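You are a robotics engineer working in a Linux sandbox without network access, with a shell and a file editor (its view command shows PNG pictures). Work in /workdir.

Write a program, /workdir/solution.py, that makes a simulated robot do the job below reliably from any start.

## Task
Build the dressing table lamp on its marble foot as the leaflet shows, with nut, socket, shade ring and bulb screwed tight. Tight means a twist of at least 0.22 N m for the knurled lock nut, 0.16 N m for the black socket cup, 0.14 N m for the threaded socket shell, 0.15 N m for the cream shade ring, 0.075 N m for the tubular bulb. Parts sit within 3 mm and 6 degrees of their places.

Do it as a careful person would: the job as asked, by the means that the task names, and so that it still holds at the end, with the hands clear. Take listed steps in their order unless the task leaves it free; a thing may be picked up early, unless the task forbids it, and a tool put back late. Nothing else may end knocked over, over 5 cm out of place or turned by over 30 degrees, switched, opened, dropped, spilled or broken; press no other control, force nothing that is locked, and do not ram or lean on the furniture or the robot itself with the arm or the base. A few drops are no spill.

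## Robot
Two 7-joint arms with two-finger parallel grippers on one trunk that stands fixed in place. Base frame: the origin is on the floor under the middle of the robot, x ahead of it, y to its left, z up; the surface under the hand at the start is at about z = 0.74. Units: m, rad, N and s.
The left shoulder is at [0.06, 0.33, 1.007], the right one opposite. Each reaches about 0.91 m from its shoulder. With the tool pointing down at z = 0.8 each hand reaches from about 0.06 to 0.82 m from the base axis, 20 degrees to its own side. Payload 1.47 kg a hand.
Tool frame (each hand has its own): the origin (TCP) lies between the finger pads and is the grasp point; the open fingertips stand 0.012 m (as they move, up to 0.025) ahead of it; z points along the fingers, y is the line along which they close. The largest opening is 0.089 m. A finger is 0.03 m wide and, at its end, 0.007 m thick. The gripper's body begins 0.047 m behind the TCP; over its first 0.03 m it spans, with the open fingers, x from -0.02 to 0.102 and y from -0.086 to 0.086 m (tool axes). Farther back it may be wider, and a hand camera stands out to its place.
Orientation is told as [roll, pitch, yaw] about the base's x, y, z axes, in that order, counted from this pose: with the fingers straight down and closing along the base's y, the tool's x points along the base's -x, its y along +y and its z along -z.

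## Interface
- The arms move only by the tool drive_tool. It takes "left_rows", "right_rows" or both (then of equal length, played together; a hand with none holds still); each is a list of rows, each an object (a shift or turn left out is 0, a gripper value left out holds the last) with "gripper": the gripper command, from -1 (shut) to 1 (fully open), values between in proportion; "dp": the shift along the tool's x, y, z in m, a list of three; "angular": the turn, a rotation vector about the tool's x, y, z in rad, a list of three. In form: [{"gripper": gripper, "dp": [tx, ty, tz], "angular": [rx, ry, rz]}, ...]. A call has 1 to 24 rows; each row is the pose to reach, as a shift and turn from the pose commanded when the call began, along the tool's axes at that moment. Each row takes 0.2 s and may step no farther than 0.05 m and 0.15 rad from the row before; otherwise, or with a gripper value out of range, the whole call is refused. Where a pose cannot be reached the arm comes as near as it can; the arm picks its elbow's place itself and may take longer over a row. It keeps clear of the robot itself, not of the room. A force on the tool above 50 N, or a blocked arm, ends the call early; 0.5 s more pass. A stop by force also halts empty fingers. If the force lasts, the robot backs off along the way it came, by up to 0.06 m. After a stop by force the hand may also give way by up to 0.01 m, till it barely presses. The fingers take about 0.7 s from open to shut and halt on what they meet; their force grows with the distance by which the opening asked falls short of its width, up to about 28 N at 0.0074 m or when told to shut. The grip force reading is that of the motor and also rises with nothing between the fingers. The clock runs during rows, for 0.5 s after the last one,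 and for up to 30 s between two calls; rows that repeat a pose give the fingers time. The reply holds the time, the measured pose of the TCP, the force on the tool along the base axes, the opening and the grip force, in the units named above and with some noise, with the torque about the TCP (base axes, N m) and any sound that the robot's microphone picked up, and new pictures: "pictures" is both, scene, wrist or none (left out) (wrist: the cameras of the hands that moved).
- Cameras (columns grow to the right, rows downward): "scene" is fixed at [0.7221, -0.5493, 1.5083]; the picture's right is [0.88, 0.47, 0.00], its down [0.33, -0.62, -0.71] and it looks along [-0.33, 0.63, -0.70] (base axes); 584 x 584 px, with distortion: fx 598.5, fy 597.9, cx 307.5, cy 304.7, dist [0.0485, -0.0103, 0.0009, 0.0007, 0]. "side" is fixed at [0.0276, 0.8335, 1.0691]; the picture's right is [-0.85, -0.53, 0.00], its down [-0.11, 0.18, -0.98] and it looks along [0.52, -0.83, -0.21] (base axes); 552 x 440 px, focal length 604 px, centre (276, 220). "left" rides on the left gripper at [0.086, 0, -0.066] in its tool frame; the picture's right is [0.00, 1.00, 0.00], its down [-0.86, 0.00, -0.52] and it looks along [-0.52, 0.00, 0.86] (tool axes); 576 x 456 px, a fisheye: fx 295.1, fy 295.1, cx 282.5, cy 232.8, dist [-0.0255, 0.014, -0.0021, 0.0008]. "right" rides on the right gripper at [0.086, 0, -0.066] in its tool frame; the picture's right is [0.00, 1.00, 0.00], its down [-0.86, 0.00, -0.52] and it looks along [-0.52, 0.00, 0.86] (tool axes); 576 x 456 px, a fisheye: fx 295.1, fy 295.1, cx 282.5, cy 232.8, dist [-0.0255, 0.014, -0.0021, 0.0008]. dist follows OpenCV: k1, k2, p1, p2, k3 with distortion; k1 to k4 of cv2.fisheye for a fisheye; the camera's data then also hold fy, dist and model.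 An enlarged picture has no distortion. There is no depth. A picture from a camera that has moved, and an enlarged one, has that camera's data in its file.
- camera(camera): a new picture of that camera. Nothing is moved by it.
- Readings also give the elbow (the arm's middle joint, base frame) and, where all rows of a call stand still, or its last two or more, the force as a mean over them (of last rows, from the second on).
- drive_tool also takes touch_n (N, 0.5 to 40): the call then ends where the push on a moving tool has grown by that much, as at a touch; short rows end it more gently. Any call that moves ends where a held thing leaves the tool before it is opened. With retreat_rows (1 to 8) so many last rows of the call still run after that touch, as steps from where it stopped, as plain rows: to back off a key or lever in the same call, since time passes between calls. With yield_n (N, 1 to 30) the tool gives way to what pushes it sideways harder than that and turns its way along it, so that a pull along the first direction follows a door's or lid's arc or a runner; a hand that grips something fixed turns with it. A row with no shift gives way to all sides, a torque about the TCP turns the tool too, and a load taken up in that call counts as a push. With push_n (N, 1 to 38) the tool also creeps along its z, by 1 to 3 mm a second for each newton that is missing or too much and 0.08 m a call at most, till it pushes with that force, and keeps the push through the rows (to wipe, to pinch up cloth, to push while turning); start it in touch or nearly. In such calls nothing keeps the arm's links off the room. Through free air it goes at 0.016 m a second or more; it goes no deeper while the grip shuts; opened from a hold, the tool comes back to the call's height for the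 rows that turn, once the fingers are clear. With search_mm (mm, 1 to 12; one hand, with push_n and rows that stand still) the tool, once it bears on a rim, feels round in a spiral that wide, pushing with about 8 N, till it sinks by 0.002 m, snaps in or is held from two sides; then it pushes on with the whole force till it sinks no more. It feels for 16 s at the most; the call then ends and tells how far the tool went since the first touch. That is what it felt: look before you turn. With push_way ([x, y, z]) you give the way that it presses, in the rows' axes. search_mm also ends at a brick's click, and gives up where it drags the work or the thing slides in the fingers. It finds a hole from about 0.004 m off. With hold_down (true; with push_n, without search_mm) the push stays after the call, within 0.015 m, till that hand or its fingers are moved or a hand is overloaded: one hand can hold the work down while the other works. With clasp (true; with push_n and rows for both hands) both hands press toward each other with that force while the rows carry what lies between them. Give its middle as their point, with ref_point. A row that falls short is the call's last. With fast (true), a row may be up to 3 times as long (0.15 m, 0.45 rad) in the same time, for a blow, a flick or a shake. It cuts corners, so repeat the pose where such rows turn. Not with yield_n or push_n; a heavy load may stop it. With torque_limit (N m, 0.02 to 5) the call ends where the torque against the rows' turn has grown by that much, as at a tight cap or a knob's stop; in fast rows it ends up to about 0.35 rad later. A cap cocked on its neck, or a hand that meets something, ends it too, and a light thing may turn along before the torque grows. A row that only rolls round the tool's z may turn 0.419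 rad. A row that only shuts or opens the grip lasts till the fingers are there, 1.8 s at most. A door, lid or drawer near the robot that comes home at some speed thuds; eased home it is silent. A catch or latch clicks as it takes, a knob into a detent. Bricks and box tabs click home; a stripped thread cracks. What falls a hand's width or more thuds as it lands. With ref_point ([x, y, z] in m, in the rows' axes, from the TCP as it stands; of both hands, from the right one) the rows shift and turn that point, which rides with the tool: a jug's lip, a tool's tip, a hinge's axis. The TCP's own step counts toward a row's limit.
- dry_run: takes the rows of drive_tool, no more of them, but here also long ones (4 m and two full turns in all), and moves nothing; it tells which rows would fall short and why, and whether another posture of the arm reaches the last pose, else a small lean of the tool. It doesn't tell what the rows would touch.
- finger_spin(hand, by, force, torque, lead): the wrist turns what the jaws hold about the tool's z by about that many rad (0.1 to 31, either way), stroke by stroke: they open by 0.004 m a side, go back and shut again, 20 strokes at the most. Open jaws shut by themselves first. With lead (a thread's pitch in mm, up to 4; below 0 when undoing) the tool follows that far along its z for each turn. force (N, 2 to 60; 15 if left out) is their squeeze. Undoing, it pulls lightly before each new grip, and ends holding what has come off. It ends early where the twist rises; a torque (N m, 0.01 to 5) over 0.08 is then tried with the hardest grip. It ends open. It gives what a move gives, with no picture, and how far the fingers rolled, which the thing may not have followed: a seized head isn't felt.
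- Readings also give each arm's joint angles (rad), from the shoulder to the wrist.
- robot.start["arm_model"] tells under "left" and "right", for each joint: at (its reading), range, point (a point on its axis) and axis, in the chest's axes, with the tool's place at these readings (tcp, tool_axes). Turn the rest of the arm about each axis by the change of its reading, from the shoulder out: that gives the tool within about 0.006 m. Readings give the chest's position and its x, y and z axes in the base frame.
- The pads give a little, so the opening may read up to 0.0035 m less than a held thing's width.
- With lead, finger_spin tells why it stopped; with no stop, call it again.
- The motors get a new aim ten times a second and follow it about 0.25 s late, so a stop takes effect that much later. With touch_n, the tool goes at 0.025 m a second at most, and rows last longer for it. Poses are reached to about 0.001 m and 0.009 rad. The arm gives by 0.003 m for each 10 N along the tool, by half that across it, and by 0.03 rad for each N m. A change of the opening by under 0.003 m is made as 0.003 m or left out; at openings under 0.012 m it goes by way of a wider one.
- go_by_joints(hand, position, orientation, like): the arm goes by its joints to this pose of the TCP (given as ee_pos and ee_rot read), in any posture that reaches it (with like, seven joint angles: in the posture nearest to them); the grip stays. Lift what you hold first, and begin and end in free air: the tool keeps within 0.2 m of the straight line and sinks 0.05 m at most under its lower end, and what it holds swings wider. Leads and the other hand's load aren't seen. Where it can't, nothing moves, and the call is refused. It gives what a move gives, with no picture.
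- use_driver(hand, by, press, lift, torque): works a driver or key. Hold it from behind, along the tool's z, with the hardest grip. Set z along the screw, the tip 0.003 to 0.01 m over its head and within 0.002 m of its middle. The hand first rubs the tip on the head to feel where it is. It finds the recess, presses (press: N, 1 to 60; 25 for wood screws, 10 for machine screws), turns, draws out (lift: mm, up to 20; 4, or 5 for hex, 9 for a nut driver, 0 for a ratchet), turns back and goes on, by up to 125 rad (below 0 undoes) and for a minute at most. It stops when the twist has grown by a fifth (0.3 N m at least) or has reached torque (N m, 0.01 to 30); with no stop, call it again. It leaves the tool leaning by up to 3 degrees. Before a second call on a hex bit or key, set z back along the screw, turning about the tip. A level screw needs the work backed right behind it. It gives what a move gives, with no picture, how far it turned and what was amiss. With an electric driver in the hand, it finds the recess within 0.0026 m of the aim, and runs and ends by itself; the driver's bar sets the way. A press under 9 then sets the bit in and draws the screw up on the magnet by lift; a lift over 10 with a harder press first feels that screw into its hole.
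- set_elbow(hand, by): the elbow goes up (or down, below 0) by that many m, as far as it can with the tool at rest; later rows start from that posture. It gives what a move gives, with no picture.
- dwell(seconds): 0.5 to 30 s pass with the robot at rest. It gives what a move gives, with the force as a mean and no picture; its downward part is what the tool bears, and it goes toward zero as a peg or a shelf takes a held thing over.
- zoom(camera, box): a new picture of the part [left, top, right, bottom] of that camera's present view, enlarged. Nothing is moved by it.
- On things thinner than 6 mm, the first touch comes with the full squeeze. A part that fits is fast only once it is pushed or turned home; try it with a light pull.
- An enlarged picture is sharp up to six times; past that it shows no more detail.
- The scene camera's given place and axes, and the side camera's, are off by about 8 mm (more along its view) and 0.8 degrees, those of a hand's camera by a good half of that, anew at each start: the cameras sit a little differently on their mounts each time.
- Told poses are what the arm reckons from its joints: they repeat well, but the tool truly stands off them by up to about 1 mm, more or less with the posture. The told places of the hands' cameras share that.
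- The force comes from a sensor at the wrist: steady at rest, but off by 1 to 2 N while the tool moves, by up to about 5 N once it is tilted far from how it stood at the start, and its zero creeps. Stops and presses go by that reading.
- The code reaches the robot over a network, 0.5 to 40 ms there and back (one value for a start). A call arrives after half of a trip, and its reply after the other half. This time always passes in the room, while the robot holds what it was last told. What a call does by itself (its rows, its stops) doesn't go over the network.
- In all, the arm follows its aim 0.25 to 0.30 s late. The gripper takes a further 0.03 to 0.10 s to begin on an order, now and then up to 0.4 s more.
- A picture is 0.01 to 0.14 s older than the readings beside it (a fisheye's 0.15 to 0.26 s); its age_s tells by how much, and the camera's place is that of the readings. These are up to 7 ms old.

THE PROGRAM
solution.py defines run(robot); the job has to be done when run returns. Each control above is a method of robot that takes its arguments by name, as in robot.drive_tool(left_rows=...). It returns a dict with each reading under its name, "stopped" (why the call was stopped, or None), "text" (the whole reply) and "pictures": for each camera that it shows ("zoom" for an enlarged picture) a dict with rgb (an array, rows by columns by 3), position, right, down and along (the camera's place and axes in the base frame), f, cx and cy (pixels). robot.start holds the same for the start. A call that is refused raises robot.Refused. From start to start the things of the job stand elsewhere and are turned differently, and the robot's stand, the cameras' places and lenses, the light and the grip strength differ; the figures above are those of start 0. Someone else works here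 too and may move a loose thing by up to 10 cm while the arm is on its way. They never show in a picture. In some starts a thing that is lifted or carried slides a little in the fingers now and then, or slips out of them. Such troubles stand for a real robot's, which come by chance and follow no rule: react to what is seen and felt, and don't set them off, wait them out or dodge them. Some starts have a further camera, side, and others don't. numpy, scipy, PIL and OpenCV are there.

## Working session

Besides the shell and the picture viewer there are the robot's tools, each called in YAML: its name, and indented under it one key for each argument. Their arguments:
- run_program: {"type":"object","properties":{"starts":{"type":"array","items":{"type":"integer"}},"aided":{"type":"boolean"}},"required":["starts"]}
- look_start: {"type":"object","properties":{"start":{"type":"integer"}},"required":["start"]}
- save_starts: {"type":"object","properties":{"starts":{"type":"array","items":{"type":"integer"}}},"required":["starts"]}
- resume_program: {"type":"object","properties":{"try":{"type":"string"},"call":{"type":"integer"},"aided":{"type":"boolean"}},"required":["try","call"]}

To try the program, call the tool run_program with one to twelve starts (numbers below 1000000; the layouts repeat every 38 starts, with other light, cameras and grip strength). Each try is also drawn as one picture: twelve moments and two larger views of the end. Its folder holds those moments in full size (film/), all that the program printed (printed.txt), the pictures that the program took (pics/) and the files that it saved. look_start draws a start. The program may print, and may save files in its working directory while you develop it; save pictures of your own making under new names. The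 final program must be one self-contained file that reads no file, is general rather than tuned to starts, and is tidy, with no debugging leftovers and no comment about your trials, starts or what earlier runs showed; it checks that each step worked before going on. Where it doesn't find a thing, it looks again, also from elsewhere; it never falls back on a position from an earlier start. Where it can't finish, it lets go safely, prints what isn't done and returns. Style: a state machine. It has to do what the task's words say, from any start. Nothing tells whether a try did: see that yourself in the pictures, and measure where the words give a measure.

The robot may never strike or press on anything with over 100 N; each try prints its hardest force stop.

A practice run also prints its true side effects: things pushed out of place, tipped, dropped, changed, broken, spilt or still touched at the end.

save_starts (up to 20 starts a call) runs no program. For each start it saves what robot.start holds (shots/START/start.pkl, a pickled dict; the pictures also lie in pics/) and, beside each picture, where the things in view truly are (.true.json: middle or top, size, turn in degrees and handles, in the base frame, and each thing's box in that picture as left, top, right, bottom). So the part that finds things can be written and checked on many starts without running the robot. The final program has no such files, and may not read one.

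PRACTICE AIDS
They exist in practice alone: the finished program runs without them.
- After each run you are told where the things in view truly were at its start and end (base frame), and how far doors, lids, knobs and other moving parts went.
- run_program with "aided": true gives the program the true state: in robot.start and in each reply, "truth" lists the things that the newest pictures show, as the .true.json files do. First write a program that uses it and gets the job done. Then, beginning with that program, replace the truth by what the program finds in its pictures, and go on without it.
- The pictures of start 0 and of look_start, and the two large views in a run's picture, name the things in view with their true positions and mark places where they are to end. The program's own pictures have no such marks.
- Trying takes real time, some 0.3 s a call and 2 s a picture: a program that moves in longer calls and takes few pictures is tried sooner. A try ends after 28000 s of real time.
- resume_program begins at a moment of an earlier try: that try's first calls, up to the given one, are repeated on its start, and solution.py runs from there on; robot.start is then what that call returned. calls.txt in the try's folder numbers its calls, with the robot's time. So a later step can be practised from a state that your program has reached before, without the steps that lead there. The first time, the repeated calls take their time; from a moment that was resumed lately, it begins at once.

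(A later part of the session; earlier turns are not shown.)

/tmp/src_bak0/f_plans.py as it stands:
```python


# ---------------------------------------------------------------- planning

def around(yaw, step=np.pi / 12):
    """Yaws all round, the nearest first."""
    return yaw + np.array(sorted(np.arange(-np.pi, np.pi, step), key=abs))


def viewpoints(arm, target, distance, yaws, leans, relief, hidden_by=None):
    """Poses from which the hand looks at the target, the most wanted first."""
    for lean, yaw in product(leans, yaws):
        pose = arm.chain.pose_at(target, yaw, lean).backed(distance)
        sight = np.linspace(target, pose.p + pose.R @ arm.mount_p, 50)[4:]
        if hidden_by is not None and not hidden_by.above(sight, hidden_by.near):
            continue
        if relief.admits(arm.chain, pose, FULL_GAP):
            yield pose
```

```bash
cd /workdir; cat src/a_base.py src/d_arm.py
```

```text
"""Builds the dressing table lamp with two arms and their hand cameras."""
from dataclasses import dataclass, field, replace
from enum import Enum, auto
from functools import cached_property, lru_cache
from itertools import islice, product

import cv2
import numpy as np
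from scipy import ndimage
from scipy.spatial.transform import Rotation

UP = np.array([0.0, 0.0, 1.0])
TOOL_DOWN = np.diag([-1.0, 1.0, -1.0])
FULL_GAP = 0.089
TABLE_Z = 0.74
MAT_Z = TABLE_Z + 0.009
FOOT_Z = MAT_Z + 0.026


class Trouble(Exception):
    """A step did not work out and may be tried again."""


class Refusal(Trouble):
    """The robot refused a call, and nothing has moved."""


# ---------------------------------------------------------------- geometry

def unit(v):
    v = np.asarray(v, float)
    return v / np.maximum(np.linalg.norm(v, axis=-1, keepdims=True), 1e-12)


def turn(rotvec):
    return cv2.Rodrigues(np.asarray(rotvec, float))[0]


def turn_between(a, b):
    """Rotation vector that takes the frame a to the frame b, in a's axes."""
    return Rotation.from_matrix(a.T @ b).as_rotvec()


def wrap(angle, period=2 * np.pi):
    return (angle + period / 2) % period - period / 2


def heading(yaw):
    return np.array([np.cos(yaw), np.sin(yaw), 0.0])


def frame_about(axis, towards=(1.0, 0.0, 0.0)):
    """A frame with z along axis and x as near to towards as it can be."""
    x = np.asarray(towards, float) - np.dot(towards, axis) * axis
    if np.linalg.norm(x) < 1e-6:
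        x = np.cross(axis, (0.3, 0.9, 0.1))
    x = unit(x)
    return np.stack([x, np.cross(axis, x), axis], axis=1)


def tool_frame(yaw, lean=0.0, roll=0.0):
    """Tool axes: a positive lean lowers the camera's side, a roll tilts the closing line."""
    return turn(UP * yaw) @ turn((0, -lean, 0)) @ turn((roll, 0, 0)) @ TOOL_DOWN


def attitude_of(R):
    """The yaw, lean and roll of tool axes."""
    return np.array([np.arctan2(-R[1, 0], -R[0, 0]), -np.arcsin(np.clip(R[2, 0], -1, 1)),
                     np.arctan2(R[2, 1], -R[2, 2])])


def tip_reach(gap):
    """How far the fingertips stand ahead of the TCP: they swing on a linkage."""
    return np.sqrt(0.055 ** 2 - (gap / 2 - 0.009) ** 2) - 0.0295


@dataclass
class Pose:
    """A tool pose. The yaw is not wrapped, so it also tells how the wrist is wound."""
    p: np.ndarray
    yaw: float
    lean: float = 0.0
    roll: float = 0.0

    @property
    def attitude(self):
        return np.array([self.yaw, self.lean, self.roll])

    @property
    def R(self):
        return tool_frame(*self.attitude)

    def shifted(self, by):
        return replace(self, p=self.p + by)

    def at_height(self, z):
        return self.shifted(UP * (z - self.p[2]))

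    def backed(self, by):
        return self.shifted(-by * self.R[:, 2])

    def towards(self, other, s):
        return Pose(self.p + s * (other.p - self.p),
                    *self.attitude + s * (other.attitude - self.attitude))


class View:
    """A picture with its camera; error is the mount's shift and turn in the camera's axes."""

    def __init__(self, picture, error, hand=None, cast=0.0):
        self.rgb = picture.get("rgb")
        self.cast = cast
        self.blockers = [hand] if hand else []
        self.told_p = np.asarray(picture["position"], float)
        axes = np.stack([picture["right"], picture["down"], picture["along"]], axis=1)
        self.told_R = Rotation.from_matrix(axes).as_matrix()
        self.f = np.array([picture["f"], picture.get("fy", picture["f"])], float)
        self.c = np.array([picture["cx"], picture["cy"]], float)
        self.fisheye = picture["dist"] if picture.get("model") == "fisheye" else None
        self.correct(error)

    def correct(self, error):
        self.p = self.told_p + self.told_R @ error[:3]
        self.R = self.told_R @ turn(error[3:])

    @cached_property
    def tones(self):
        """Smoothed logarithmic colours, so that edges count alike in light and shade."""
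        return cv2.GaussianBlur(np.log(self.rgb.astype(np.float32) + 25), (0, 0), 0.9)

    def project(self, points):
        d = (np.asarray(points) - self.p) @ self.R
        if self.fisheye is None:
            return d[..., :2] / np.maximum(d[..., 2:], 1e-6) * self.f + self.c
        r = np.linalg.norm(d[..., :2], axis=-1, keepdims=True) + 1e-12
        a = np.arctan2(r, d[..., 2:])
        bent = a * np.polyval(np.r_[self.fisheye[::-1], 1.0], a * a)
        return d[..., :2] / r * bent * self.f + self.c

    def contains(self, pixels, margin=0):
        size = np.array(self.rgb.shape[1::-1]) - 1
        inside = np.all((pixels >= margin) & (pixels <= size - margin), axis=-1)
        if self.fisheye is not None:
            inside &= np.linalg.norm(pixels - self.c, axis=-1) < self.f[0]
        return inside

    def shows(self, points, others=()):
        """Which points are in the picture, and behind neither the hand nor the other things."""
        shown = self.contains(self.project(points), 3)
        for blocker in [*self.blockers, *others]:
            shown[shown] = ~blocker.blocks(points[shown], self.p)
        return shown


# ---------------------------------------------------------------- the arms

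def hand_boxes(gap):
    """Corners of boxes round the gripper: first four for the fingers, last two for the camera."""
    side, tip = 500 * gap, 1000 * tip_reach(gap)
    finger = np.array([[(-15, 0, -38), (15, 7, 0)], [(-11, 0, -45), (11, 13, -10)],
                       [(-12, 0, -60), (12, 27, -36)], [(-10, 0, -90), (10, 48, -56)]])
    fingers = [(box + [0, side, tip]) * [1, sign, 1] for box in finger for sign in (1, -1)]
    body = [[(-22, -52, -80), (30, 52, -45)], [(-58, -52, -180), (38, 52, -80)],
            [(30, -8, -125), (80, 8, -92)], [(76, -14, -95), (104, 14, -65)]]
    return np.sort(np.concatenate([fingers, body]), axis=1) / 1000


@lru_cache(maxsize=None)
def hand_points(gap):
    """Points on the fingers' ends, and on the rest of the gripper, in the tool's frame."""
    def skin(boxes, spacing):
        points = []
        for low, high in boxes:
            lines = [np.linspace(a, b, int((b - a) / spacing) + 2) for a, b in zip(low, high)]
            grid = np.stack(np.meshgrid(*lines), axis=-1).reshape(-1, 3)
            points.append(grid[((grid == low) | (grid == high)).any(axis=1)])
        return np.vstack(points)

    boxes = hand_boxes(gap)
    return skin(boxes[:4], 0.005), skin(boxes[4:], 0.015)


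@dataclass
class Hand:
    """A gripper as it stood for a picture."""
    p: np.ndarray
    R: np.ndarray
    gap: float

    def blocks(self, points, eye):
        eye, way = (eye - self.p) @ self.R, (points - eye) @ self.R + 1e-9
        hidden = np.zeros(len(points), bool)
        for low, high in hand_boxes(self.gap)[:-2]:
            a, b = (low - 0.0015 - eye) / way, (high + 0.0015 - eye) / way
            enters, leaves = np.minimum(a, b).max(axis=1), np.maximum(a, b).min(axis=1)
            hidden |= (enters < leaves) & (enters > 0) & (enters < 0.9)
        return hidden


class Kinematics:
    """An arm's chain, to tell in advance what it reaches in an easy posture."""

    def __init__(self, model, chest):
        self.at = np.array(model["at"])
        self.limits = np.array(model["range"])
        self.points = np.array(model["point"]) + chest
        self.axes = unit(model["axis"])
        self.tcp = np.array(model["tcp"]) + chest
        self.tool = Rotation.from_matrix(np.array(model["tool_axes"]).T).as_matrix()
        self.shoulder = self.points[0]
        self.sense = np.sign(self.axes[0, 2])

    def forward(self, q):
        R, t, points, axes = np.eye(3), np.zeros(3), [], []
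        for point, axis, angle in zip(self.points, self.axes, q - self.at):
            points.append(R @ point + t)
            axes.append(R @ axis)
            step = turn(axis * angle)
            t, R = t + R @ (point - step @ point), R @ step
        return R @ self.tcp + t, R @ self.tool, np.array(points), np.array(axes)

    def bearing(self, p):
        return np.arctan2(p[1] - self.shoulder[1], p[0] - self.shoulder[0])

    def pose_at(self, p, yaw, lean=0.0, roll=0.0):
        """The pose with that yaw, by whole turns, which leaves the wrist nearest to its middle."""
        middle = self.bearing(p) + np.pi
        return Pose(p, middle + wrap(yaw - middle), lean, roll)

    def solve(self, pose, margin=0.12):
        """Joint angles for the pose with the elbow up, or None if near a limit."""
        R, bearing = pose.R, self.bearing(pose.p)
        q = np.array([self.sense * bearing, 0.3, 0, 1.8, 0, 1.0,
                      self.sense * (bearing + np.pi - pose.yaw)])
        low, high = self.limits[:, 0] + margin, self.limits[:, 1] - margin
        low[3] = 0.62
        for i in range(30):
            q = np.clip(q, low, high)
            p_now, R_now, points, axes = self.forward(q)
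            miss = np.r_[pose.p - p_now, 0.3 * cv2.Rodrigues(R @ R_now.T)[0].ravel()]
            if i > 5 and np.linalg.norm(miss) < 5e-4:
                return q
            jac = np.vstack([np.cross(axes, p_now - points).T, 0.3 * axes.T])
            inverse = jac.T @ np.linalg.inv(jac @ jac.T + 1e-4 * np.eye(6))
            step = inverse @ miss
            if i < 20:
                step -= (np.eye(7) - inverse @ jac)[:, 2] * 0.5 * q[2]
            q = q + step * min(1.0, 0.4 / (np.abs(step).max() + 1e-9))
        return None


def strain(q):
    """How near a posture is to a stretched or folded arm, or to a straight or wound-up wrist."""
    return np.maximum([1.1 - q[3], q[3] - 2.55, 0.45 - abs(q[5]), abs(q[6]) - 2.7], 0).sum()


class Arm:
    """One arm with its gripper and hand camera."""

    def __init__(self, robot, side, readings):
        self.robot, self.side, self.readings = robot, side, readings
        self.chain = Kinematics(robot.start["arm_model"][side], robot.start["chest position"])
        self.lens = {k: v for k, v in robot.start["pictures"][side].items() if k != "rgb"}
        self.mount_error = np.zeros(6)
        self.cast = 0.0
        self.load = self.commanded = None
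        self.outwards = np.sign(self.chain.shoulder[1])
        self.home = self.chain.pose_at(np.array([0.3, 0.52 * self.outwards, 1.1]), np.pi)
        told = View(self.lens, self.mount_error)
        self.mount_p, self.mount_R = self.R.T @ (told.p - self.p), self.R.T @ told.R

    def call(self, control, **arguments):
        try:
            reply = getattr(self.robot, control)(**arguments)
        except self.robot.Refused as refusal:
            raise Refusal(f"{control} was refused: {refusal}") from None
        self.readings.update(reply)
        if reply.get("stopped"):
            self.commanded = None
        if self.load and not self.is_holding:
            raise Trouble(f"the {self.load.shape.name} has slipped out of the fingers")
        return reply

    def read(self, name):
        return np.array(self.readings[f"{self.side}_{name}"], float)

    @property
    def p(self):
        return self.read("ee_pos")

    @property
    def R(self):
        return Rotation.from_euler("xyz", self.read("ee_rot")).as_matrix() @ TOOL_DOWN

    @property
    def gap(self):
        return float(self.read("finger_gap"))

    @property
    def pose(self):
        yaw, lean, roll = attitude_of(self.R)
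        wound = (self.chain.bearing(self.p) + np.pi
                 - self.chain.sense * self.read("joint angles")[6])
        return Pose(self.p, wound + wrap(yaw - wound), lean, roll)

    @property
    def is_home(self):
        return np.linalg.norm(self.p - self.home.p) < 0.02

    @property
    def is_holding(self):
        return bool(self.load) and self.gap > 0.004

    @property
    def aim(self):
        """The commanded pose, from which rows count; the measured one where it is not known."""
        return self.commanded or self.pose

    def drive(self, rows, **options):
        return self.call("drive_tool", **{f"{self.side}_rows": rows}, **options)

    def move(self, goal, step=0.04, **options):
        """Goes straight to the goal. Returns whether a touch that was asked for stopped it."""
        start = self.aim
        angle = np.abs(goal.attitude - start.attitude).sum()
        n = int(max(np.linalg.norm(goal.p - start.p) / step, angle / 0.125)) + 1
        path = [start.towards(goal, (i + 1) / n) for i in range(n)]
        if "touch_n" not in options:
            path += [goal] * 2
        for first in range(0, len(path), 24):
            p, R, poses = self.aim.p, self.aim.R, path[first:first + 24]
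            rows = [{"dp": (R.T @ (way.p - p)).tolist(), "angular": turn_between(R, way.R).tolist()}
                    for way in poses]
            self.commanded = None
            stopped = self.drive(rows, **options)["stopped"]
            if stopped and "as much as was asked" in stopped:
                way = goal.p - start.p
                self.commanded = start.towards(goal, (self.p - start.p) @ way / (way @ way + 1e-12))
                return True
            if stopped:
                raise Trouble(stopped)
            self.commanded = poses[-1]
        if np.linalg.norm(goal.p - self.p) > (0.015 if options else 0.006):
            self.commanded = None
            raise Trouble(f"the {self.side} arm fell short")
        return False

    def set_gap(self, gap):
        self.drive([{"gripper": 2 * min(gap / FULL_GAP, 1.0) - 1}])

    def swing(self, pose):
        """Goes to the pose by the joints, into the easy posture."""
        q = self.chain.solve(pose)
        if q is None:
            raise Trouble(f"the {self.side} arm does not reach there")
        self.commanded = None
        self._swing(pose.p, pose.R, q, splits=2)
        self.commanded = pose

    def spin(self, **arguments):
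        self.commanded = None
        return self.call("finger_spin", hand=self.side, **arguments)

    def _swing(self, p, R, q, splits):
        angles = Rotation.from_matrix(R @ TOOL_DOWN).as_euler("xyz")
        try:
            stopped = self.call("go_by_joints", hand=self.side, position=p.tolist(),
                                orientation=angles.tolist(), like=q.tolist())["stopped"]
        except Refusal:
            if not splits:
                raise
            halfway = (self.read("joint angles") + q) / 2
            self._swing(*self.chain.forward(halfway)[:2], halfway, splits - 1)
            self._swing(p, R, q, splits - 1)
        else:
            if stopped:
                raise Trouble(stopped)

    def route(self, goal, relief, gap, care):
        """Poses over the start, on the way and over the goal, as low as leaves room, if any."""
        start = self.pose
        points = np.vstack([*hand_points(round(gap, 3)),
                            *([self.load.points] if self.load else [])])

        def is_free(a, b):
            way = np.linspace(a, b, int(np.abs(a - b).max() / 0.04) + 2)
            return all(relief.passes(self.chain, q, points, care) for q in way)

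        def over(pose):
            for rise in np.arange(0, 0.36, 0.025):
                raised = pose.shifted(UP * rise)
                q = self.chain.solve(raised)
                if q is not None and relief.passes(self.chain, q, points, care):
                    yield raised, q

        bearing = self.chain.bearing(start.p)
        at_ease = Pose(self.chain.shoulder + 0.45 * heading(bearing), bearing + np.pi)
        ways_out = (list(over(start.towards(at_ease, share))) for share in (0, 0.1, 0.25))
        first, last = next(filter(None, ways_out), []), list(over(goal))
        drift = self.read("joint angles") - first[0][1] if first else 0
        if np.abs(drift).max() > 0.5:
            first = [(pose, q + drift) for pose, q in first]
        pairs = sorted(product(first, last), key=lambda pair: (
            max(pair[0][0].p[2], pair[1][0].p[2]), -min(pair[0][0].p[2], pair[1][0].p[2])))
        for (a, qa), (b, qb) in pairs:
            if is_free(qa, qb):
                return [a, b]
        halfway = start.towards(goal, 0.5)
        for inwards in (0.0, 0.2, 0.4):
            via = halfway.shifted(inwards * (self.chain.shoulder - halfway.p)).at_height(1.16)
            q = self.chain.solve(via)
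            ends = [next((pose for pose, at in poses if is_free(at, q)), None)
                    for poses in (first, last) if q is not None]
            if ends and all(ends):
                return [ends[0], via, ends[1]]
        return None

    def travel(self, goal, relief, gap=None):
        """Goes up, over and down to the goal; the fingers take the gap before coming down."""
        routes = (self.route(goal, relief, max(gap or 0, self.gap), care) for care in (2, 1, 0))
        first, *rest = next(filter(None, routes), [None])
        if first is None:
            raise Trouble(f"there is no free way for the {self.side} arm")
        if first.p[2] > self.p[2] + 0.005:
            self.move(first)
        for pose in rest:
            self.swing(pose)
        if gap and abs(gap - self.gap) > 0.002:
            self.set_gap(gap)
        self.move(goal)

    def camera_at(self, p, R):
        """The hand camera as it stands with the tool at p, R, without a picture."""
        axes = R @ self.mount_R
        lens = dict(self.lens, position=p + R @ self.mount_p,
                    right=axes[:, 0], down=axes[:, 1], along=axes[:, 2])
        return View(lens, self.mount_error)

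    def view(self, picture):
        return View(picture, self.mount_error, Hand(self.p, self.R, self.gap), self.cast)

    def plan_view(self):
        plan = PlanView(self.view(self.call("camera", camera=self.side)["pictures"][self.side]))
        self.cast = plan.cast
        return plan

    def zoom(self, centre, radius):
        """An enlarged picture of the ball of that radius about centre."""
        camera = self.camera_at(self.p, self.R)
        across = frame_about(unit(centre - camera.p))
        around = np.linspace(0, 2 * np.pi, 12, endpoint=False)
        rim = centre + radius * np.stack([np.cos(around), np.sin(around)], 1) @ across[:, :2].T
        pixels = camera.project(rim)
        size = np.array(self.robot.start["pictures"][self.side]["rgb"].shape[1::-1])
        low = np.clip(pixels.min(0), 0, size - 24).astype(int)
        high = np.clip(pixels.max(0), low + 24, size).astype(int)
        reply = self.call("zoom", camera=self.side, box=[*low.tolist(), *high.tolist()])
        return self.view(reply["pictures"]["zoom"])
```

```bash
cd /workdir; cat src/h_job.py
```

```text
# ---------------------------------------------------------------- the job

PAD_CREEP = 0.0003


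class State(Enum):
    CLEAR_VIEW = auto()
    FIND_FOOT = auto()
    CALIBRATE = auto()
    CHOOSE = auto()
    SURVEY = auto()
    APPROACH = auto()
    PICK = auto()
    SET_DOWN = auto()
    ALIGN = auto()
    PUT_ON = auto()
    SCREW = auto()
    UNSCREW = auto()
    CHECK = auto()
    RECOVER = auto()
    INSPECT = auto()
    PUT_BACK = auto()
    PARK = auto()
    GIVE_UP = auto()
    END = auto()


class Job:
    """The state machine: each state has a method of its name, which returns the next state."""

    STATIONS = [(-0.06, 0.14), (-0.06, -0.14), (0.06, -0.22), (0.06, 0.22), (-0.12, 0.3),
                (-0.12, -0.3), (0.1, -0.03), (-0.14, 0.03)]
    ROUND_THE_FOOT = [(2.3, 0), (1.2, -0.45), (0.75, 0), (-0.75, 0), (-1.2, 0.45), (-2.3, 0)]
    PATIENCE = 12

    def __init__(self, robot):
        readings = dict(robot.start)
        self.arms = [Arm(robot, side, readings) for side in ("right", "left")]
        self.bench = Bench([arm.chain.shoulder for arm in self.arms])
        self.uncalibrated = list(self.arms)
        self.to_do = list(LEAFLET)
        self.stations, self.shunned = [], []
        self.thing = self.grasp = self.seat = self.axis_seen = self.failed = None
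        self.troubles = self.approaches = 0
        self.turns = 0.0

    def run(self):
        state = State.CLEAR_VIEW
        while state is not State.END:
            if self.troubles > 2 * self.PATIENCE:
                state = State.GIVE_UP
            try:
                state = getattr(self, state.name.lower())()
            except (Trouble, ValueError, IndexError, cv2.error) as trouble:
                self.note(trouble)
                if state is not State.RECOVER:
                    self.failed = state
                state = State.END if state is State.GIVE_UP else State.RECOVER
        if self.to_do:
            print("Not done:", ", ".join(step.shape.name for step in self.to_do))
        else:
            print("The lamp is built.")

    def note(self, trouble):
        print(f"Trouble: {trouble}.")
        self.troubles += 1

    @property
    def step(self):
        return self.to_do[0]

    @property
    def name(self):
        return self.step.shape.name

    @property
    def expected(self):
        return [step.shape for step in self.to_do] + STANDS

    @property
    def onto(self):
        """The thing on the lamp that centres the next part."""
        if self.step.onto is ROD_END:
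            return Thing(ROD_END, self.bench.on_lamp(MAT_Z + FOOT.height - ROD_END.height / 2))
        return next(thing for thing in self.bench.lamp if thing.shape is self.step.onto)

    @property
    def other_yaw(self):
        """A turn that makes each new try come from another side."""
        return wrap(1.3 * self.troubles)

    def go(self, arm, pose, gap=None):
        """Brings the arm to the pose, with the other one out of the way."""
        relief = self.bench.relief()
        if self.arm is not arm and not self.arm.is_home:
            self.arm.travel(self.arm.home, relief)
        self.arm = arm
        arm.travel(pose, relief, gap)

    def look_at(self, target, distance, yaw, arms, leans=(0, 0.3, -0.3), spread=np.pi):
        """Points an empty hand at the target. Returns whether one of these arms could do so."""
        relief, yaws = self.bench.relief(), [y for y in around(yaw) if abs(y - yaw) <= spread]
        for arm in arms:
            for pose in viewpoints(arm, target, distance, yaws, leans, relief):
                self.go(arm, pose, FULL_GAP)
                return True
        return False

    def rise(self, over=0.0):
        """Draws the hand straight up, till it and its load are clear of what stands below."""
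        arm = self.arm
        points = np.vstack([arm.p + fingertips(arm.gap) @ arm.R.T, arm.p,
                            *([arm.load.carried(arm.pose).points] if arm.load else [])])
        below = self.bench.relief(margin=0.02).close[cell_of(points)].max()
        arm.move(arm.pose.shifted(UP * max(max(below, over) + 0.02 - points[:, 2].min(), 0)), 0.015)

    def release(self):
        arm = self.arm
        arm.load = None
        if self.grasp and arm.gap < self.grasp.opening - 0.003:
            arm.set_gap(self.grasp.opening)

    def plan_search(self, near=None):
        """Lines up the places over which to look, the nearest to that point first."""
        self.stations = [self.bench.on_lamp(MAT_Z) + (x, y, 0) for x, y in self.STATIONS]
        if near is not None:
            self.stations.append(np.r_[near[:2], MAT_Z])
            self.stations.sort(key=lambda station: np.linalg.norm(station - near))

    def clear_view(self):
        for arm in self.arms if self.troubles % 2 else self.arms[::-1]:
            arm.move(arm.pose.at_height(max(arm.p[2], 1.1)))
            arm.swing(arm.home)
        self.arm = self.arms[self.troubles // 2 % 2]
        return State.FIND_FOOT

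    def find_foot(self):
        arm, bench = self.arm, self.bench
        height = max(1.12, bench.lamp_top + 0.13) if bench.lamp else 1.12
        arm.move(arm.pose.at_height(height))
        for x, outwards in ((0.38, 0.04), (0.42, 0.14), (0.34, -0.06)):
            arm.swing(arm.chain.pose_at(np.array([x, outwards * arm.outwards, height]), 0))
            arm.move(arm.pose)
            plan = arm.plan_view()
            bench.take_in(plan)
            for patch in patches(grown(plan.odd & plan.mat, -0.045))[:1]:
                point = np.r_[CELLS[patch].mean(axis=0), MAT_Z]
                sight = plan.view.p - point
                point[:2] += (FOOT_Z - MAT_Z) * sight[:2] / sight[2]
                view = arm.zoom(point + UP * 0.06, 0.14)
                foot = resting(foot_in(view, point), view.p, MAT_Z)
                if foot.match > 0.4:
                    bench.place_lamp(foot)
                    return State.CALIBRATE if self.uncalibrated else State.RECOVER
        raise Trouble("the marble foot is not in sight")

    def calibrate(self):
        arm, foot, views = self.uncalibrated[0], self.bench.foot, []
        for yaw, lean in self.ROUND_THE_FOOT:
            yaw = arm.chain.bearing(foot.p) + np.pi + yaw * arm.outwards
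            if self.look_at(foot.p, 0.15, yaw, [arm], (lean, lean / 2, 0), spread=0.6):
                views.append(arm.zoom(foot.p, 0.115))
        foot = fit_mount(arm, foot, views) if len(views) > 3 else None
        if foot is None or foot.match < 0.35:
            arm.mount_error[:] = 0
            raise Trouble("the views of the foot do not agree")
        self.bench.place_lamp(foot)
        self.bench.mat_seen[:] = False
        self.uncalibrated.remove(arm)
        self.plan_search()
        return State.CALIBRATE if self.uncalibrated else State.CHOOSE

    def choose(self):
        if not self.to_do or self.troubles > self.PATIENCE:
            return State.PARK
        if self.stations and self.bench.missing(self.expected, SURE):
            return State.SURVEY
        self.stations = []
        things = [thing for thing in self.bench.things if thing.shape is self.step.shape]
        if not things:
            self.note(f"the {self.name} is not in sight")
            return State.INSPECT
        self.thing = max(things, key=lambda thing: thing.match + thing.is_flat)
        return State.APPROACH

    def survey(self):
        bench, target = self.bench, self.stations.pop(0)
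        yaw = self.other_yaw if self.troubles > 2 else 0
        if self.look_at(target, 0.37, yaw, nearest_first(self.arms, target)):
            plan = self.arm.plan_view()
            bench.take_in(plan)
            bench.forget_moved(plan)
            bench.identify(plan, self.arm.zoom, self.expected)
        return State.CHOOSE

    def approach(self):
        thing, bench = self.thing, self.bench
        self.approaches += 1
        if self.approaches % 6 == 0:
            raise Trouble(f"the {self.name} is hard to come by")
        grasp = self.grasp = plan_grasp(bench, self.arms, self.step, thing, self.shunned)
        if grasp is None:
            if not self.shunned:
                bench.reject(thing)
                self.plan_search(thing.p)
            self.shunned = []
            raise Trouble(f"there is no way to take the {self.name}")
        self.go(grasp.arm, above(grasp.pose, thing), grasp.opening)
        seen = examine(grasp.arm, thing, bench)
        if seen is None or seen.shape is not thing.shape:
            bench.reject(thing)
            bench.things += [seen] if seen else []
            self.note(f"the {self.name} is not where it was")
            self.plan_search(thing.p)
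            return State.CHOOSE
        bench.things = [other for other in bench.apart_from(seen) if other is not thing] + [seen]
        swing = np.cross(thing.axis, seen.axis) * np.sign(thing.axis @ seen.axis)
        if (seen.is_flat != thing.is_flat or abs(seen.tilt - thing.tilt) > 1
                or np.linalg.norm(seen.p - thing.p) > 0.006 or np.linalg.norm(swing) > 0.12):
            return State.CHOOSE
        self.thing = seen
        grasp.pose = carrying(grasp.arm, grasp.load, seen.p,
                              *attitude_of(turn(swing) @ grasp.pose.R))
        return State.PICK

    def pick(self):
        arm, grasp, thing = self.arm, self.grasp, self.thing
        arm.move(above(grasp.pose, thing))
        arm.move(grasp.pose, 0.004, touch_n=6)
        if arm.p[2] > grasp.pose.p[2] + 0.004:
            raise Trouble(f"the hand met something on its way down to the {self.name}")
        arm.set_gap(0)
        if not -0.005 < arm.gap - thing.shape.width < 0.003:
            raise Trouble(f"the fingers missed the {self.name}")
        held = thing.moved(UP * PAD_CREEP).seen_from(arm.pose)
        arm.load = Thing(thing.shape, held.p * (1, 0, 1),
                         frame_about(grasp.load.R[:, 2], held.R[:, 0]))
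        self.bench.things.remove(thing)
        arm.move(above(grasp.pose, thing), 0.015)
        return State.SET_DOWN if grasp.set_down else State.ALIGN

    def set_down(self):
        arm, pose = self.arm, self.grasp.set_down
        planned = arm.load.carried(pose)
        self.go(arm, above(pose, planned))
        arm.load = measure_load(arm)
        if abs(arm.load.carried(pose).axis @ planned.axis) < 0.95:
            self.note(f"the {self.name} has swung round in the fingers")
            return State.PUT_BACK
        if planned.tilt < 0.1 and LEAST_LEAN < uprighting(arm.load)[0] < MOST_LEAN:
            pose = carrying(arm, arm.load, planned.p, pose.yaw, *uprighting(arm.load))
        pose = landed(pose, arm.load)
        arm.move(pose.at_height(max(arm.p[2], pose.p[2] + 0.02)))
        arm.move(pose.shifted(-UP * 0.014), 0.002, touch_n=4)
        self.bench.things.append(let_go(arm.load.carried(arm.pose)))
        self.release()
        self.rise()
        return State.CHOOSE

    def align(self):
        arm, step, onto = self.arm, self.step, self.onto
        planner = Planner(self.bench, self.arms, step, leeway=TIGHT)
        wanted = arm.pose.yaw + self.other_yaw
        yaws = square_yaws(arm.load, onto, wanted) if step.shape is CORE else around(wanted)
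        seats = list(planner.seat_poses(arm, arm.load, yaws))
        if not seats:
            raise Trouble(f"there is no room to put on the {self.name}")
        seat, _ = min(seats, key=lambda seat: abs(seat[0].yaw - wanted) + 10 * seat[1])
        self.go(arm, seat.shifted(UP * planner.rise))
        for _ in range(3):
            arm.load = measure_load(arm)
            if arm.load.match < 0.3 or not suits(step, arm.load, 0.003):
                self.note(f"the {self.name} has slid in the fingers")
                return State.PUT_BACK
            onto = measure_lamp(arm, onto, self.bench.lamp)
            if onto.match < 0.3:
                self.note("the lamp is not where it was")
                return State.FIND_FOOT
            yaw = square_yaws(arm.load, onto, seat.yaw)[0] if step.shape is CORE else seat.yaw
            seat = carrying(arm, arm.load, self.centred(onto), yaw, *uprighting(arm.load))
            over, was = seat.shifted(UP * planner.rise), arm.pose
            if (np.linalg.norm(over.p - was.p) < 0.004
                    and np.abs(over.attitude - was.attitude).max() < 0.1):
                break
            arm.move(over)
        self.seat = seat
        return State.PUT_ON

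    def centred(self, seen):
        """The place for the next part: on the thing seen, as near to the lamp's axis as it may be."""
        off = (self.onto.p - self.bench.foot.p)[:2] * (self.step.play > 0)
        self.axis_seen = seen.p[:2] - off
        return np.r_[seen.p[:2] - unit(off) * min(np.linalg.norm(off), self.step.play), self.step.rest]

    def put_on(self):
        arm, step, seat = self.arm, self.step, self.seat
        entry = self.bench.lamp_top + 0.004 + step.shape.height / 2
        arm.move(seat.shifted(UP * (entry - step.rest)), 0.02)
        touches, beyond = 0, 0.002
        while arm.p[2] > seat.p[2] + 0.0012 and touches < 2 and beyond < 0.007:
            touches += arm.move(seat.shifted(-UP * beyond), 0.0015, touch_n=8)
            beyond += 0.002
        if arm.p[2] > seat.p[2] + 0.0033:
            raise Trouble(f"the {self.name} did not go down")
        self.thing = replace(arm.load, p=arm.load.p * (1, 0, 1)).carried(arm.pose).aligned(UP)
        self.turns = 0.0
        arm.move(seat.at_height(arm.p[2] - 0.0003))
        self.release()
        return State.SCREW if step.thread else State.CHECK

    def upright_grip(self):
        """The hand upright round the part on the lamp, as low as it is once that is home."""
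        step = self.step
        return Pose(np.r_[self.thing.p[:2], MAT_Z + step.seat + step.tips
                          + tip_reach(step.shape.width)], self.arm.pose.yaw)

    def screw(self):
        arm, thread, home = self.arm, self.step.thread, self.upright_grip()
        if abs(arm.pose.lean) + abs(arm.pose.roll) > 0.1:
            arm.move(above(arm.pose, self.thing))
            arm.move(above(home, self.thing))
        stopped = None
        while not stopped and self.turns < thread.turns + 3:
            left = max(thread.turns - self.turns, 1)
            arm.move(self.upright_grip().shifted(UP * left * thread.lead), 0.02)
            reply = arm.spin(by=min(31, 2 * np.pi * (left + 0.5)), lead=1000 * thread.lead,
                             torque=thread.torque)
            self.turns += max(reply["fingers rolled"] / (2 * np.pi), 0.05)
            stopped = reply["stopped"]
        if stopped and "torque asked for" not in stopped:
            raise Trouble(stopped)
        if stopped and self.turns > thread.turns - 0.75:
            return State.CHECK
        self.note(f"the {self.name} has not caught its thread")
        return State.UNSCREW

    def unscrew(self):
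        arm, thread = self.arm, self.step.thread
        for _ in range(4):
            arm.spin(by=-31, lead=-1000 * thread.lead)
            if arm.gap < self.step.shape.width + 0.003:
                thing = replace(self.thing, p=np.r_[self.thing.p[:2], self.step.rest + 0.002])
                arm.load = thing.seen_from(arm.pose)
                return State.RECOVER
        raise Trouble(f"the {self.name} does not come off")

    def check(self):
        step, lamp = self.step, self.bench.lamp
        thing = replace(self.thing, p=np.r_[self.thing.p[:2], step.home])
        self.rise(over=thing.points[:, 2].max())
        seen = measure_lamp(self.arm, thing, lamp)
        if seen.match < 0.4 or np.linalg.norm(seen.p - thing.p) > 0.004:
            raise Trouble(f"the {self.name} is not to be seen in its place")
        off = seen.p[:2] - self.axis_seen
        if step.play and np.linalg.norm(off) > 0.0022 and self.troubles < 3:
            self.note(f"the {self.name} is off centre")
            return self.take_again(seen)
        lamp.append(replace(seen, p=np.r_[self.bench.foot.p[:2] + off, step.home]))
        self.to_do.pop(0)
        self.troubles = self.approaches = 0
        self.shunned, self.bench.rejected = [], []
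        return State.CHOOSE

    def take_again(self, thing):
        self.thing = thing
        self.bench.things.append(thing)
        pose = self.upright_grip()
        self.grasp = Grasp(self.arm, pose, thing.seen_from(pose), thing.shape.width + AMPLE.opening)
        return State.PICK

    def recover(self):
        arm, failed = self.arm, self.failed
        self.failed = None
        if self.uncalibrated:
            return State.CLEAR_VIEW if self.troubles <= self.PATIENCE else State.END
        if arm.is_holding:
            self.rise()
            is_stuck = self.troubles % 3 == 0 or self.troubles > self.PATIENCE
            return State.PUT_BACK if is_stuck or self.grasp.set_down else State.ALIGN
        is_lost = arm.load is not None
        if is_lost:
            self.plan_search(arm.p)
        if failed in (State.APPROACH, State.PICK) and self.grasp:
            self.shunned.append(self.grasp)
        self.release()
        self.rise()
        is_on_lamp = failed in (State.SCREW, State.UNSCREW, State.CHECK, State.INSPECT)
        return State.INSPECT if is_lost or is_on_lamp else State.CHOOSE

    def inspect(self):
        """Looks for a lost part on the lamp and on its foot, before searching the table."""
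        bench, step = self.bench, self.step
        if self.troubles > self.PATIENCE:
            return State.PARK
        target = bench.on_lamp(step.rest)
        distance = max(bench.lamp_top - step.rest, step.shape.height / 2) + 0.06
        if not self.look_at(target, distance, self.other_yaw, nearest_first(self.arms, target)):
            raise Trouble("the lamp cannot be looked at")
        seen = measure_lamp(self.arm, Thing(step.shape, target), bench.lamp)
        if seen.match > 0.55:
            self.thing, self.axis_seen = seen, bench.foot.p[:2]
            return State.SCREW if step.thread else State.CHECK
        if measure_lamp(self.arm, self.onto, bench.lamp).match < 0.3:
            self.note("the lamp is not where it was")
            return State.FIND_FOOT
        if not self.stations:
            bench.things = []
            self.plan_search()
        bench.things += search_foot(self.arm, step.shape, bench)
        return State.CHOOSE

    def put_back(self):
        """Finds a place for the held part, else the one it came from, to take it afresh."""
        arm, planner = self.arm, Planner(self.bench, self.arms, self.step)
        poses = (planner.set_down_pose(arm, arm.load, lean) for lean in resting_leans(arm.load))
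        self.grasp.set_down = next(filter(None, poses), self.grasp.pose)
        return State.SET_DOWN

    def park(self):
        self.go(self.arm, self.arm.home)
        return State.END

    def give_up(self):
        """Lowers what the hand still holds till it rests on something, and lets go of it."""
        arm = self.arm
        if arm.is_holding:
            arm.move(landed(arm.pose, arm.load).shifted(-UP * 0.014), 0.004, touch_n=4)
        self.release()
        self.rise()
        return State.END


def run(robot):
    Job(robot).run()
```

```bash
cd /workdir; cat src/f_plans.py src/g_look.py
```

```text
# ---------------------------------------------------------------- planning

LEAST_LEAN, MOST_LEAN = -1.25, 0.7
MOUNT_LEANS = (0.0, 0.3, -0.3, 0.55, -0.55, 0.64)
SET_DOWN_LEANS = (0.0, 0.25, -0.25, 0.5, -0.5, 0.38, -0.75, -1.0, -1.1, -1.2)
HOVER = 0.04


@dataclass(frozen=True)
class Leeway:
    """The margin round other things, the fingers' spare opening, and the arm's greatest strain."""
    margin: float
    opening: float
    strain: float = np.inf


AMPLE, FAIR, TIGHT = Leeway(0.007, 0.016, 0.2), Leeway(0.004, 0.012), Leeway(0.002, 0.008)


def around(yaw, step=np.pi / 12):
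    """Yaws all round, the nearest first."""
    return yaw + np.array(sorted(np.arange(-np.pi, np.pi, step), key=abs))


def nearest_first(arms, p):
    return sorted(arms, key=lambda arm: np.linalg.norm(p - arm.chain.shoulder))


def viewpoints(arm, target, distance, yaws, leans, relief):
    """Poses from which the hand looks at the target, the most wanted first."""
    for lean, yaw in product(leans, yaws):
        pose = arm.chain.pose_at(target, yaw, lean).backed(distance)
        if relief.admits(arm.chain, pose, FULL_GAP):
            yield pose


def uprighting(load):
    """The tool's lean and roll at which a thing, given in the tool's frame, stands upright."""
    return -np.arcsin(load.R[0, 2]), np.arctan2(load.R[1, 2], -load.R[2, 2])


def resting_leans(load):
    """The tool's leans at which its load can be let go: standing, or else lying."""
    leans = wrap(np.array([0, np.pi / 2, -np.pi / 2]) - np.arctan2(load.R[0, 2], -load.R[2, 2]))
    possible = np.clip(leans, LEAST_LEAN, MOST_LEAN)
    return possible[np.abs(possible - leans) < (0.6 if load.shape.is_squat else 0.15)]


def carrying(arm, load, middle, *attitude):
    """The tool's pose that has the middle of its load at that place."""
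    pose = arm.chain.pose_at(middle, *attitude)
    return pose.shifted(-pose.R @ load.p)


def square_yaws(load, socket, near):
    """The yaws that line a held square peg up with its socket, the nearest first."""
    peg = tool_frame(0, *uprighting(load)) @ load.R[:, 0]
    yaw = np.arctan2(socket.R[1, 0], socket.R[0, 0]) - np.arctan2(peg[1], peg[0])
    return around(near + wrap(yaw - near, np.pi / 2), np.pi / 2)


def above(pose, thing):
    """The pose, raised till the fingertips are well over the thing."""
    tips = pose.p + fingertips(thing.shape.width) @ pose.R.T
    return pose.shifted(UP * max(0.03, thing.points[:, 2].max() + 0.018 - tips[:, 2].min()))


def landed(pose, load):
    """The pose, lowered till the load or else the fingertips are down on the mat."""
    tips = pose.p + fingertips(load.shape.width) @ pose.R.T
    lowest = min(load.carried(pose).points[:, 2].min(), tips[:, 2].min() - 0.0008)
    return pose.shifted(UP * (MAT_Z - lowest))


def let_go(thing):
    """How a thing that is let go on the mat comes to rest."""
    if thing.tilt < 0.8:
        thing = thing.aligned(UP)
    return thing.moved(UP * (MAT_Z - thing.points[:, 2].min()))


def fingertips(gap):
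    side = gap / 2 + 0.007
    return np.array(list(product((-0.015, 0.015), (-side, side), [tip_reach(gap)])))


def tips_over_underside(load):
    return np.min((fingertips(load.shape.width) - load.p) @ load.R[:, 2]) + load.shape.height / 2


def firmness(load):
    """How far within the pads the best stretch of a held thing's band lies."""
    low, high = load.shape.band
    band = load.p + np.arange(low, high + 1e-4, 0.001)[:, None] * load.R[:, 2]
    inside = np.minimum(0.015 - np.abs(band[:, 0]), tip_reach(load.shape.width) - band[:, 2])
    inside = np.sort(np.clip(inside, 0, 0.008))
    return inside[-10:].mean() + 0.1 * inside.mean() - 0.02 * abs(band[:, 0].mean())


@lru_cache(maxsize=None)
def holds(shape, upright):
    """Ways to hold a shape that stands upright at that lean of the tool, the firmest first."""
    R, boxes = tool_frame(0, upright).T, hand_boxes(shape.width + 0.002)[:-3]

    def has_room(load):
        points = load.points[:, None] - 0.001 * UP
        return not np.all((points > boxes[:, 0]) & (points < boxes[:, 1]), axis=2).any()

    def hold(x, depth):
        load = Thing(shape, (x, 0, tip_reach(shape.width) - depth) - shape.band.mean() * R[:, 2], R)
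        return load.moved(R[:, 2] * wrap(tips_over_underside(load), 0.0005))

    loads = [hold(x, depth) for x in np.linspace(-0.01, 0.01, 21)
             for depth in np.arange(-0.002, 0.014, 0.0005)]
    return [load for load in sorted(loads, key=firmness, reverse=True)
            if firmness(load) > 0.0006 and has_room(load)]


def suits(step, load, slack=0.0):
    """Whether a hand that holds the part like this keeps off the lamp and its rod."""
    axis, shape = load.R[:, 2], load.shape
    underside = load.p - axis * shape.height / 2
    rod = np.linspace(underside, underside + max(FOOT.height - 0.003 - step.seat, 0) * axis, 60)
    low, high = hand_boxes(shape.width)[8:].transpose(1, 0, 2)
    room = np.linalg.norm(rod[:, None] - np.clip(rod[:, None], low, high), axis=2).min()
    return tips_over_underside(load) > step.tips - 0.0001 - slack and room > 0.0065 - slack


@lru_cache(maxsize=None)
def holds_to_mount(step):
    """Leans, the firmest first, each with the holds that suit the step and are firm enough."""
    found = {lean: [load for load in holds(step.shape, lean) if suits(step, load)]
             for lean in MOUNT_LEANS}
    best = {lean: firmness(loads[0]) for lean, loads in found.items() if loads}
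    return {lean: [load for load in found[lean] if firmness(load) > 0.45 * max(best.values())]
            for lean in sorted(best, key=lambda lean: -round(best[lean], 3))}


@lru_cache(maxsize=None)
def holds_to_set_down(shape, lean, slant):
    """The holds in which the shape, at that slant, meets the ground before the fingers do."""
    up = tool_frame(0, lean)[2]
    return [load for load in holds(shape, lean + slant)
            if (fingertips(shape.width) @ up).min() > (load.points @ up).min() + 0.0009]


def attitudes(thing, upright, yaw):
    """Ways to turn the tool to the thing for holds with that upright lean, the handiest first."""
    ends = [thing.axis, -thing.axis] if thing.shape.symmetric else [thing.axis]
    frames = [frame_about(end, heading(yaw) if thing.is_flat else UP) for end in ends]
    found = [attitude_of(frame @ tool_frame(spin, upright)) for frame in frames for spin in around(0)]
    return sorted((way for way in found if LEAST_LEAN < way[1] < MOST_LEAN and abs(way[2]) < 0.65),
                  key=lambda way: awkwardness(way, yaw))


def awkwardness(attitude, yaw):
    return 0.5 * abs(wrap(attitude[0] - yaw)) + abs(attitude[1]) + 2 * abs(attitude[2])


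@dataclass
class Grasp:
    """How an arm takes a thing, and where it sets it down if it cannot go straight to the lamp."""
    arm: Arm
    pose: Pose
    load: Thing
    opening: float
    set_down: Pose = None


class Planner:
    """Finds ways to bring one thing to its place on the lamp, other than the shunned grasps."""

    def __init__(self, bench, arms, step, thing=None, leeway=FAIR, shunned=()):
        self.bench, self.arms, self.step, self.shunned = bench, arms, step, shunned
        self.opening, self.most_strain = step.shape.width + leeway.opening, leeway.strain
        self.relief = bench.relief([thing], leeway.margin)
        self.round_lamp = bench.relief([thing, *bench.lamp], leeway.margin)
        self.rise = bench.lamp_top + HOVER + step.shape.height / 2 - step.rest

    def seat_poses(self, arm, load, yaws):
        """Poses in which the arm has its load on the lamp, each with the strain of hovering over."""
        for yaw in yaws:
            pose = carrying(arm, load, self.bench.on_lamp(self.step.rest), yaw, *uprighting(load))
            if self.round_lamp.admits(arm.chain, pose, self.opening):
                q = arm.chain.solve(pose.shifted(UP * self.rise))
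                if q is not None and strain(q) < self.most_strain:
                    yield pose, strain(q)

    def grasp(self, arm, thing, attitude, loads):
        """The firmest of these holds that the hand has room for, if any."""
        R = tool_frame(*attitude)
        if any(old.arm is arm and np.linalg.norm(turn_between(old.pose.R, R)) < 0.5
               for old in self.shunned):
            return None
        places = thing.p - np.reshape([load.p for load in loads], (-1, 3)) @ R.T
        tips = places[:, None] + fingertips(thing.shape.width) @ R.T
        free = np.all(tips[..., 2] > self.relief.close[cell_of(tips)] + 0.0005, axis=1)
        for i in np.flatnonzero(free)[:100:14]:
            pose = carrying(arm, loads[i], thing.p, *attitude)
            if self.relief.clears(pose, self.opening):
                return Grasp(arm, pose, loads[i], self.opening)
        return None

    def reaches(self, arm, pose, thing):
        return (self.relief.admits(arm.chain, pose, self.opening, self.most_strain)
                and arm.chain.solve(above(pose, thing)) is not None)

    def to_lamp(self, thing):
        """A grasp that takes it straight to the lamp: if it stands, or would not stand set down."""
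        if not (thing.is_flat and thing.tilt < 1 or thing.shape is BULB):
            return None
        for (upright, loads), arm in product(holds_to_mount(self.step).items(),
                                             nearest_first(self.arms, thing.p)):
            for attitude in attitudes(thing, upright, arm.pose.yaw) if loads else []:
                grasp = self.grasp(arm, thing, attitude, loads)
                if grasp and self.reaches(arm, grasp.pose, thing):
                    if any(self.seat_poses(arm, grasp.load, around(attitude[0], np.pi / 6))):
                        return grasp
                    break
        return None

    def shifting_grasps(self, thing, slants):
        """Grasps from which it can be set down at one of these slants, each with the lean for it."""
        options = []
        for rank, arm in enumerate(nearest_first(self.arms, thing.p)):
            for lean, slant in product(SET_DOWN_LEANS, slants):
                loads = holds_to_set_down(thing.shape, lean, slant)
                for attitude in attitudes(thing, lean + slant, arm.pose.yaw) if loads else []:
                    grasp = self.grasp(arm, thing, attitude, loads)
                    if grasp:
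                        cost = (rank + abs(lean) + 2.5 * abs(slant) + awkwardness(attitude, arm.pose.yaw)
                                - 1000 * min(firmness(grasp.load), 0.0045))
                        options.append((cost, grasp, lean))
        for _, grasp, lean in sorted(options, key=lambda option: option[0]):
            if self.reaches(grasp.arm, grasp.pose, thing):
                yield grasp, lean

    def set_down_pose(self, arm, load, lean):
        """Where to put the load down at that lean, so that it can be taken on from there."""
        for spot in self.bench.free_spots(self.relief, load.shape):
            for yaw in around(arm.chain.bearing(spot) + np.pi, np.pi / 6):
                pose = landed(carrying(arm, load, spot, yaw, lean), load)
                placed = let_go(load.carried(pose))
                if self.reaches(arm, pose, placed):
                    if self.to_lamp(placed) or (not placed.is_flat
                                                and any(self.shifting_grasps(placed, [0.0]))):
                        return pose
                    break
        return None

    def to_mat(self, thing, slants):
        """A grasp that takes it to a free spot on the mat."""
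        for grasp, lean in islice(self.shifting_grasps(thing, slants), 6):
            grasp.set_down = self.set_down_pose(grasp.arm, grasp.load, lean)
            if grasp.set_down:
                return grasp
        return None

    def to_stand(self, thing):
        """A grasp that stands it up; a squat thing settles by itself from a slant."""
        return self.to_mat(thing, (0.0, 0.3, -0.3, 0.55, -0.55) if thing.shape.is_squat else (0.0,))

    def to_lie(self, thing):
        """A grasp that lays it down where there is room to stand it up."""
        return self.to_mat(thing, (np.pi / 2, -np.pi / 2)) if thing.tilt > 1 else None


def plan_grasp(bench, arms, step, thing, shunned):
    """The most direct way with room to spare; a tight one only as a last resort."""
    for leeways in ((AMPLE, FAIR), (TIGHT,)):
        planners = [Planner(bench, arms, step, thing, leeway, shunned) for leeway in leeways]
        for way, planner in product((Planner.to_lamp, Planner.to_stand, Planner.to_lie), planners):
            grasp = way(planner, thing)
            if grasp:
                return grasp
    return None


# ---------------------------------------------------------------- looking closely

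def foot_in(view, point):
    """The foot near the point on the mat, as this one picture shows it."""
    foot = Search(view, point + UP * FOOT.height / 2, 0.04, FOOT.size).place(FOOT, UP, MAT_Z)
    foot = resting(foot, view.p, MAT_Z)
    sight = unit(view.p - foot.p)
    return max((fit(foot.moved(sight * by), [view], slack=(0.02,) * 3 + (1e-5,) * 3)
                for by in (-0.012, 0, 0.012)), key=lambda thing: thing.match)


def fit_mount(arm, foot, views):
    """Fits the camera's place on its mount to views of the foot from all round."""
    height = UP * (MAT_Z + FOOT.height / 2)
    seen = [foot_in(view, foot.p - UP * FOOT.height / 2).p - height for view in views]
    slopes = np.vstack([np.hstack([np.eye(3)[:, :2], -view.R]) for view in views])
    x = np.linalg.lstsq(slopes, np.concatenate(seen), rcond=None)[0]
    arm.mount_error[:3] += x[2:]
    for view in views:
        view.correct(arm.mount_error)
    foot = Thing(FOOT, height + np.r_[x[:2], 0])
    for reach in (0.004, 0.002):
        foot = fit(foot, views, reach, (0.02, 0.02) + (1e-5,) * 4, mount_error=arm.mount_error)
    return foot


def examine(arm, thing, bench):
    """What really lies where the thing is thought to be, if anything."""
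    view = arm.zoom(thing.p, thing.shape.size + 0.022)
    others = bench.apart_from(thing) + bench.lamp
    alike = {step.shape for step in LEAFLET} | set(STANDS)
    found = (recognise(view, thing.p, [thing.shape], ANY_WAY, bench.ground, others, 0.015)
             + recognise(view, thing.p, alike, STANDING, bench.ground, others, 0.015))
    best = max(found, key=lambda seen: seen.match + 0.04 * seen.is_flat
               + 0.08 * (seen.shape is thing.shape))
    return best if best.match > 0.45 else None


def search_foot(arm, shape, bench):
    """The thing of that shape that lies on the lamp's foot, as a list of one or none."""
    points = [bench.on_lamp(FOOT_Z + 0.01) + 0.042 * heading(yaw) for yaw in around(0, np.pi / 3)]
    found = [thing for point in points for thing in recognise(
        arm.zoom(point, shape.size + 0.035), point, [shape], ANY_WAY, bench.ground, bench.lamp)]
    return sorted((thing for thing in found if thing.match > 0.55
                   and 0.015 < np.linalg.norm((thing.p - bench.foot.p)[:2]) < 0.075),
                  key=lambda thing: -thing.match)[:1]


def slips(thing, view, pose):
    """The likeliest places to which a thing has slid and swung between the pads."""
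    pads = pose.p + pose.R[:, 2] * (tip_reach(thing.shape.width) - 0.012)
    places = []
    for pivot in np.linspace(-1.2, 1.2, 17):
        swung = thing.moved(0, pose.R[:, 1] * pivot)
        axis, aside = swung.R[:, 2], np.cross(pose.R[:, 1], swung.R[:, 2])
        places += [replace(swung, p=pads + along * axis + across * aside) for along, across in product(
            np.linspace(-0.55, 0.55, 11) * thing.shape.height, np.linspace(-0.014, 0.014, 5))]
    return sorted(places, key=lambda place: -EdgeTrace(place, view, 0.005).match(0.002))[:12]


def measure_load(arm):
    """Where the held thing sits in the hand: about where it was taken, unless it has slid."""
    pose = arm.pose
    expected = arm.load.carried(pose)
    view = arm.zoom(expected.p, expected.shape.size + 0.012)
    expected = best_spin(fit(expected, [view], 0.002, (0.002, 0.001, 0.0002) + (0.002,) * 3, pose.R),
                         [view])
    spin = pose.R.T @ expected.axis * 0.1
    firm = fit(expected, [view], 0.002, np.r_[0.003, 0.001, 0.0002, np.abs(spin) + 0.002], pose.R)
    slid = [expected.moved(-UP * sag, pose.R[:, 1] * pivot)
            for sag, pivot in product((0, 0.004, 0.008), (-0.12, 0, 0.12))]
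    if firm.match < 0.45:
        slid += slips(expected, view, pose)
    loose = max((fit(thing, [view], 0.004, (0.01, 0.001, 0.01, 0.1, 0.3, 0.3), pose.R)
                 for thing in slid), key=lambda thing: thing.match)
    best = loose if loose.match > max(firm.match + 0.06, 0.4) else firm
    if best.shape.symmetric and best.R[:, 2] @ pose.R[:, 2] > 0.3:
        best = best.moved(0, best.R[:, 0] * np.pi)
    return best.seen_from(pose)


def measure_lamp(arm, thing, lamp):
    """Where a part of the lamp is, on the footing that it stands level at its height."""
    view = arm.zoom(thing.p, thing.shape.size + 0.012)
    others = [other for other in lamp[1:] if other.shape is not thing.shape]
    others += [arm.load.carried(arm.pose)] if arm.load else []
    slack = (0.005, 0.005, 1e-5, 1e-5, 1e-5, 0.1)
    ahead = unit((thing.p - view.p) * (1, 1, 0))
    fits = [fit(thing.moved(by * ahead), [view], reach, slack, others=others)
            for by, reach in ((0, 0.004), (0, 0.002), (-0.002, 0.002), (0.002, 0.002))]
    thing = best_spin(max(fits, key=lambda seen: seen.match), [view], others)
    return fit(thing, [view], 0.002, slack, others=others)
```

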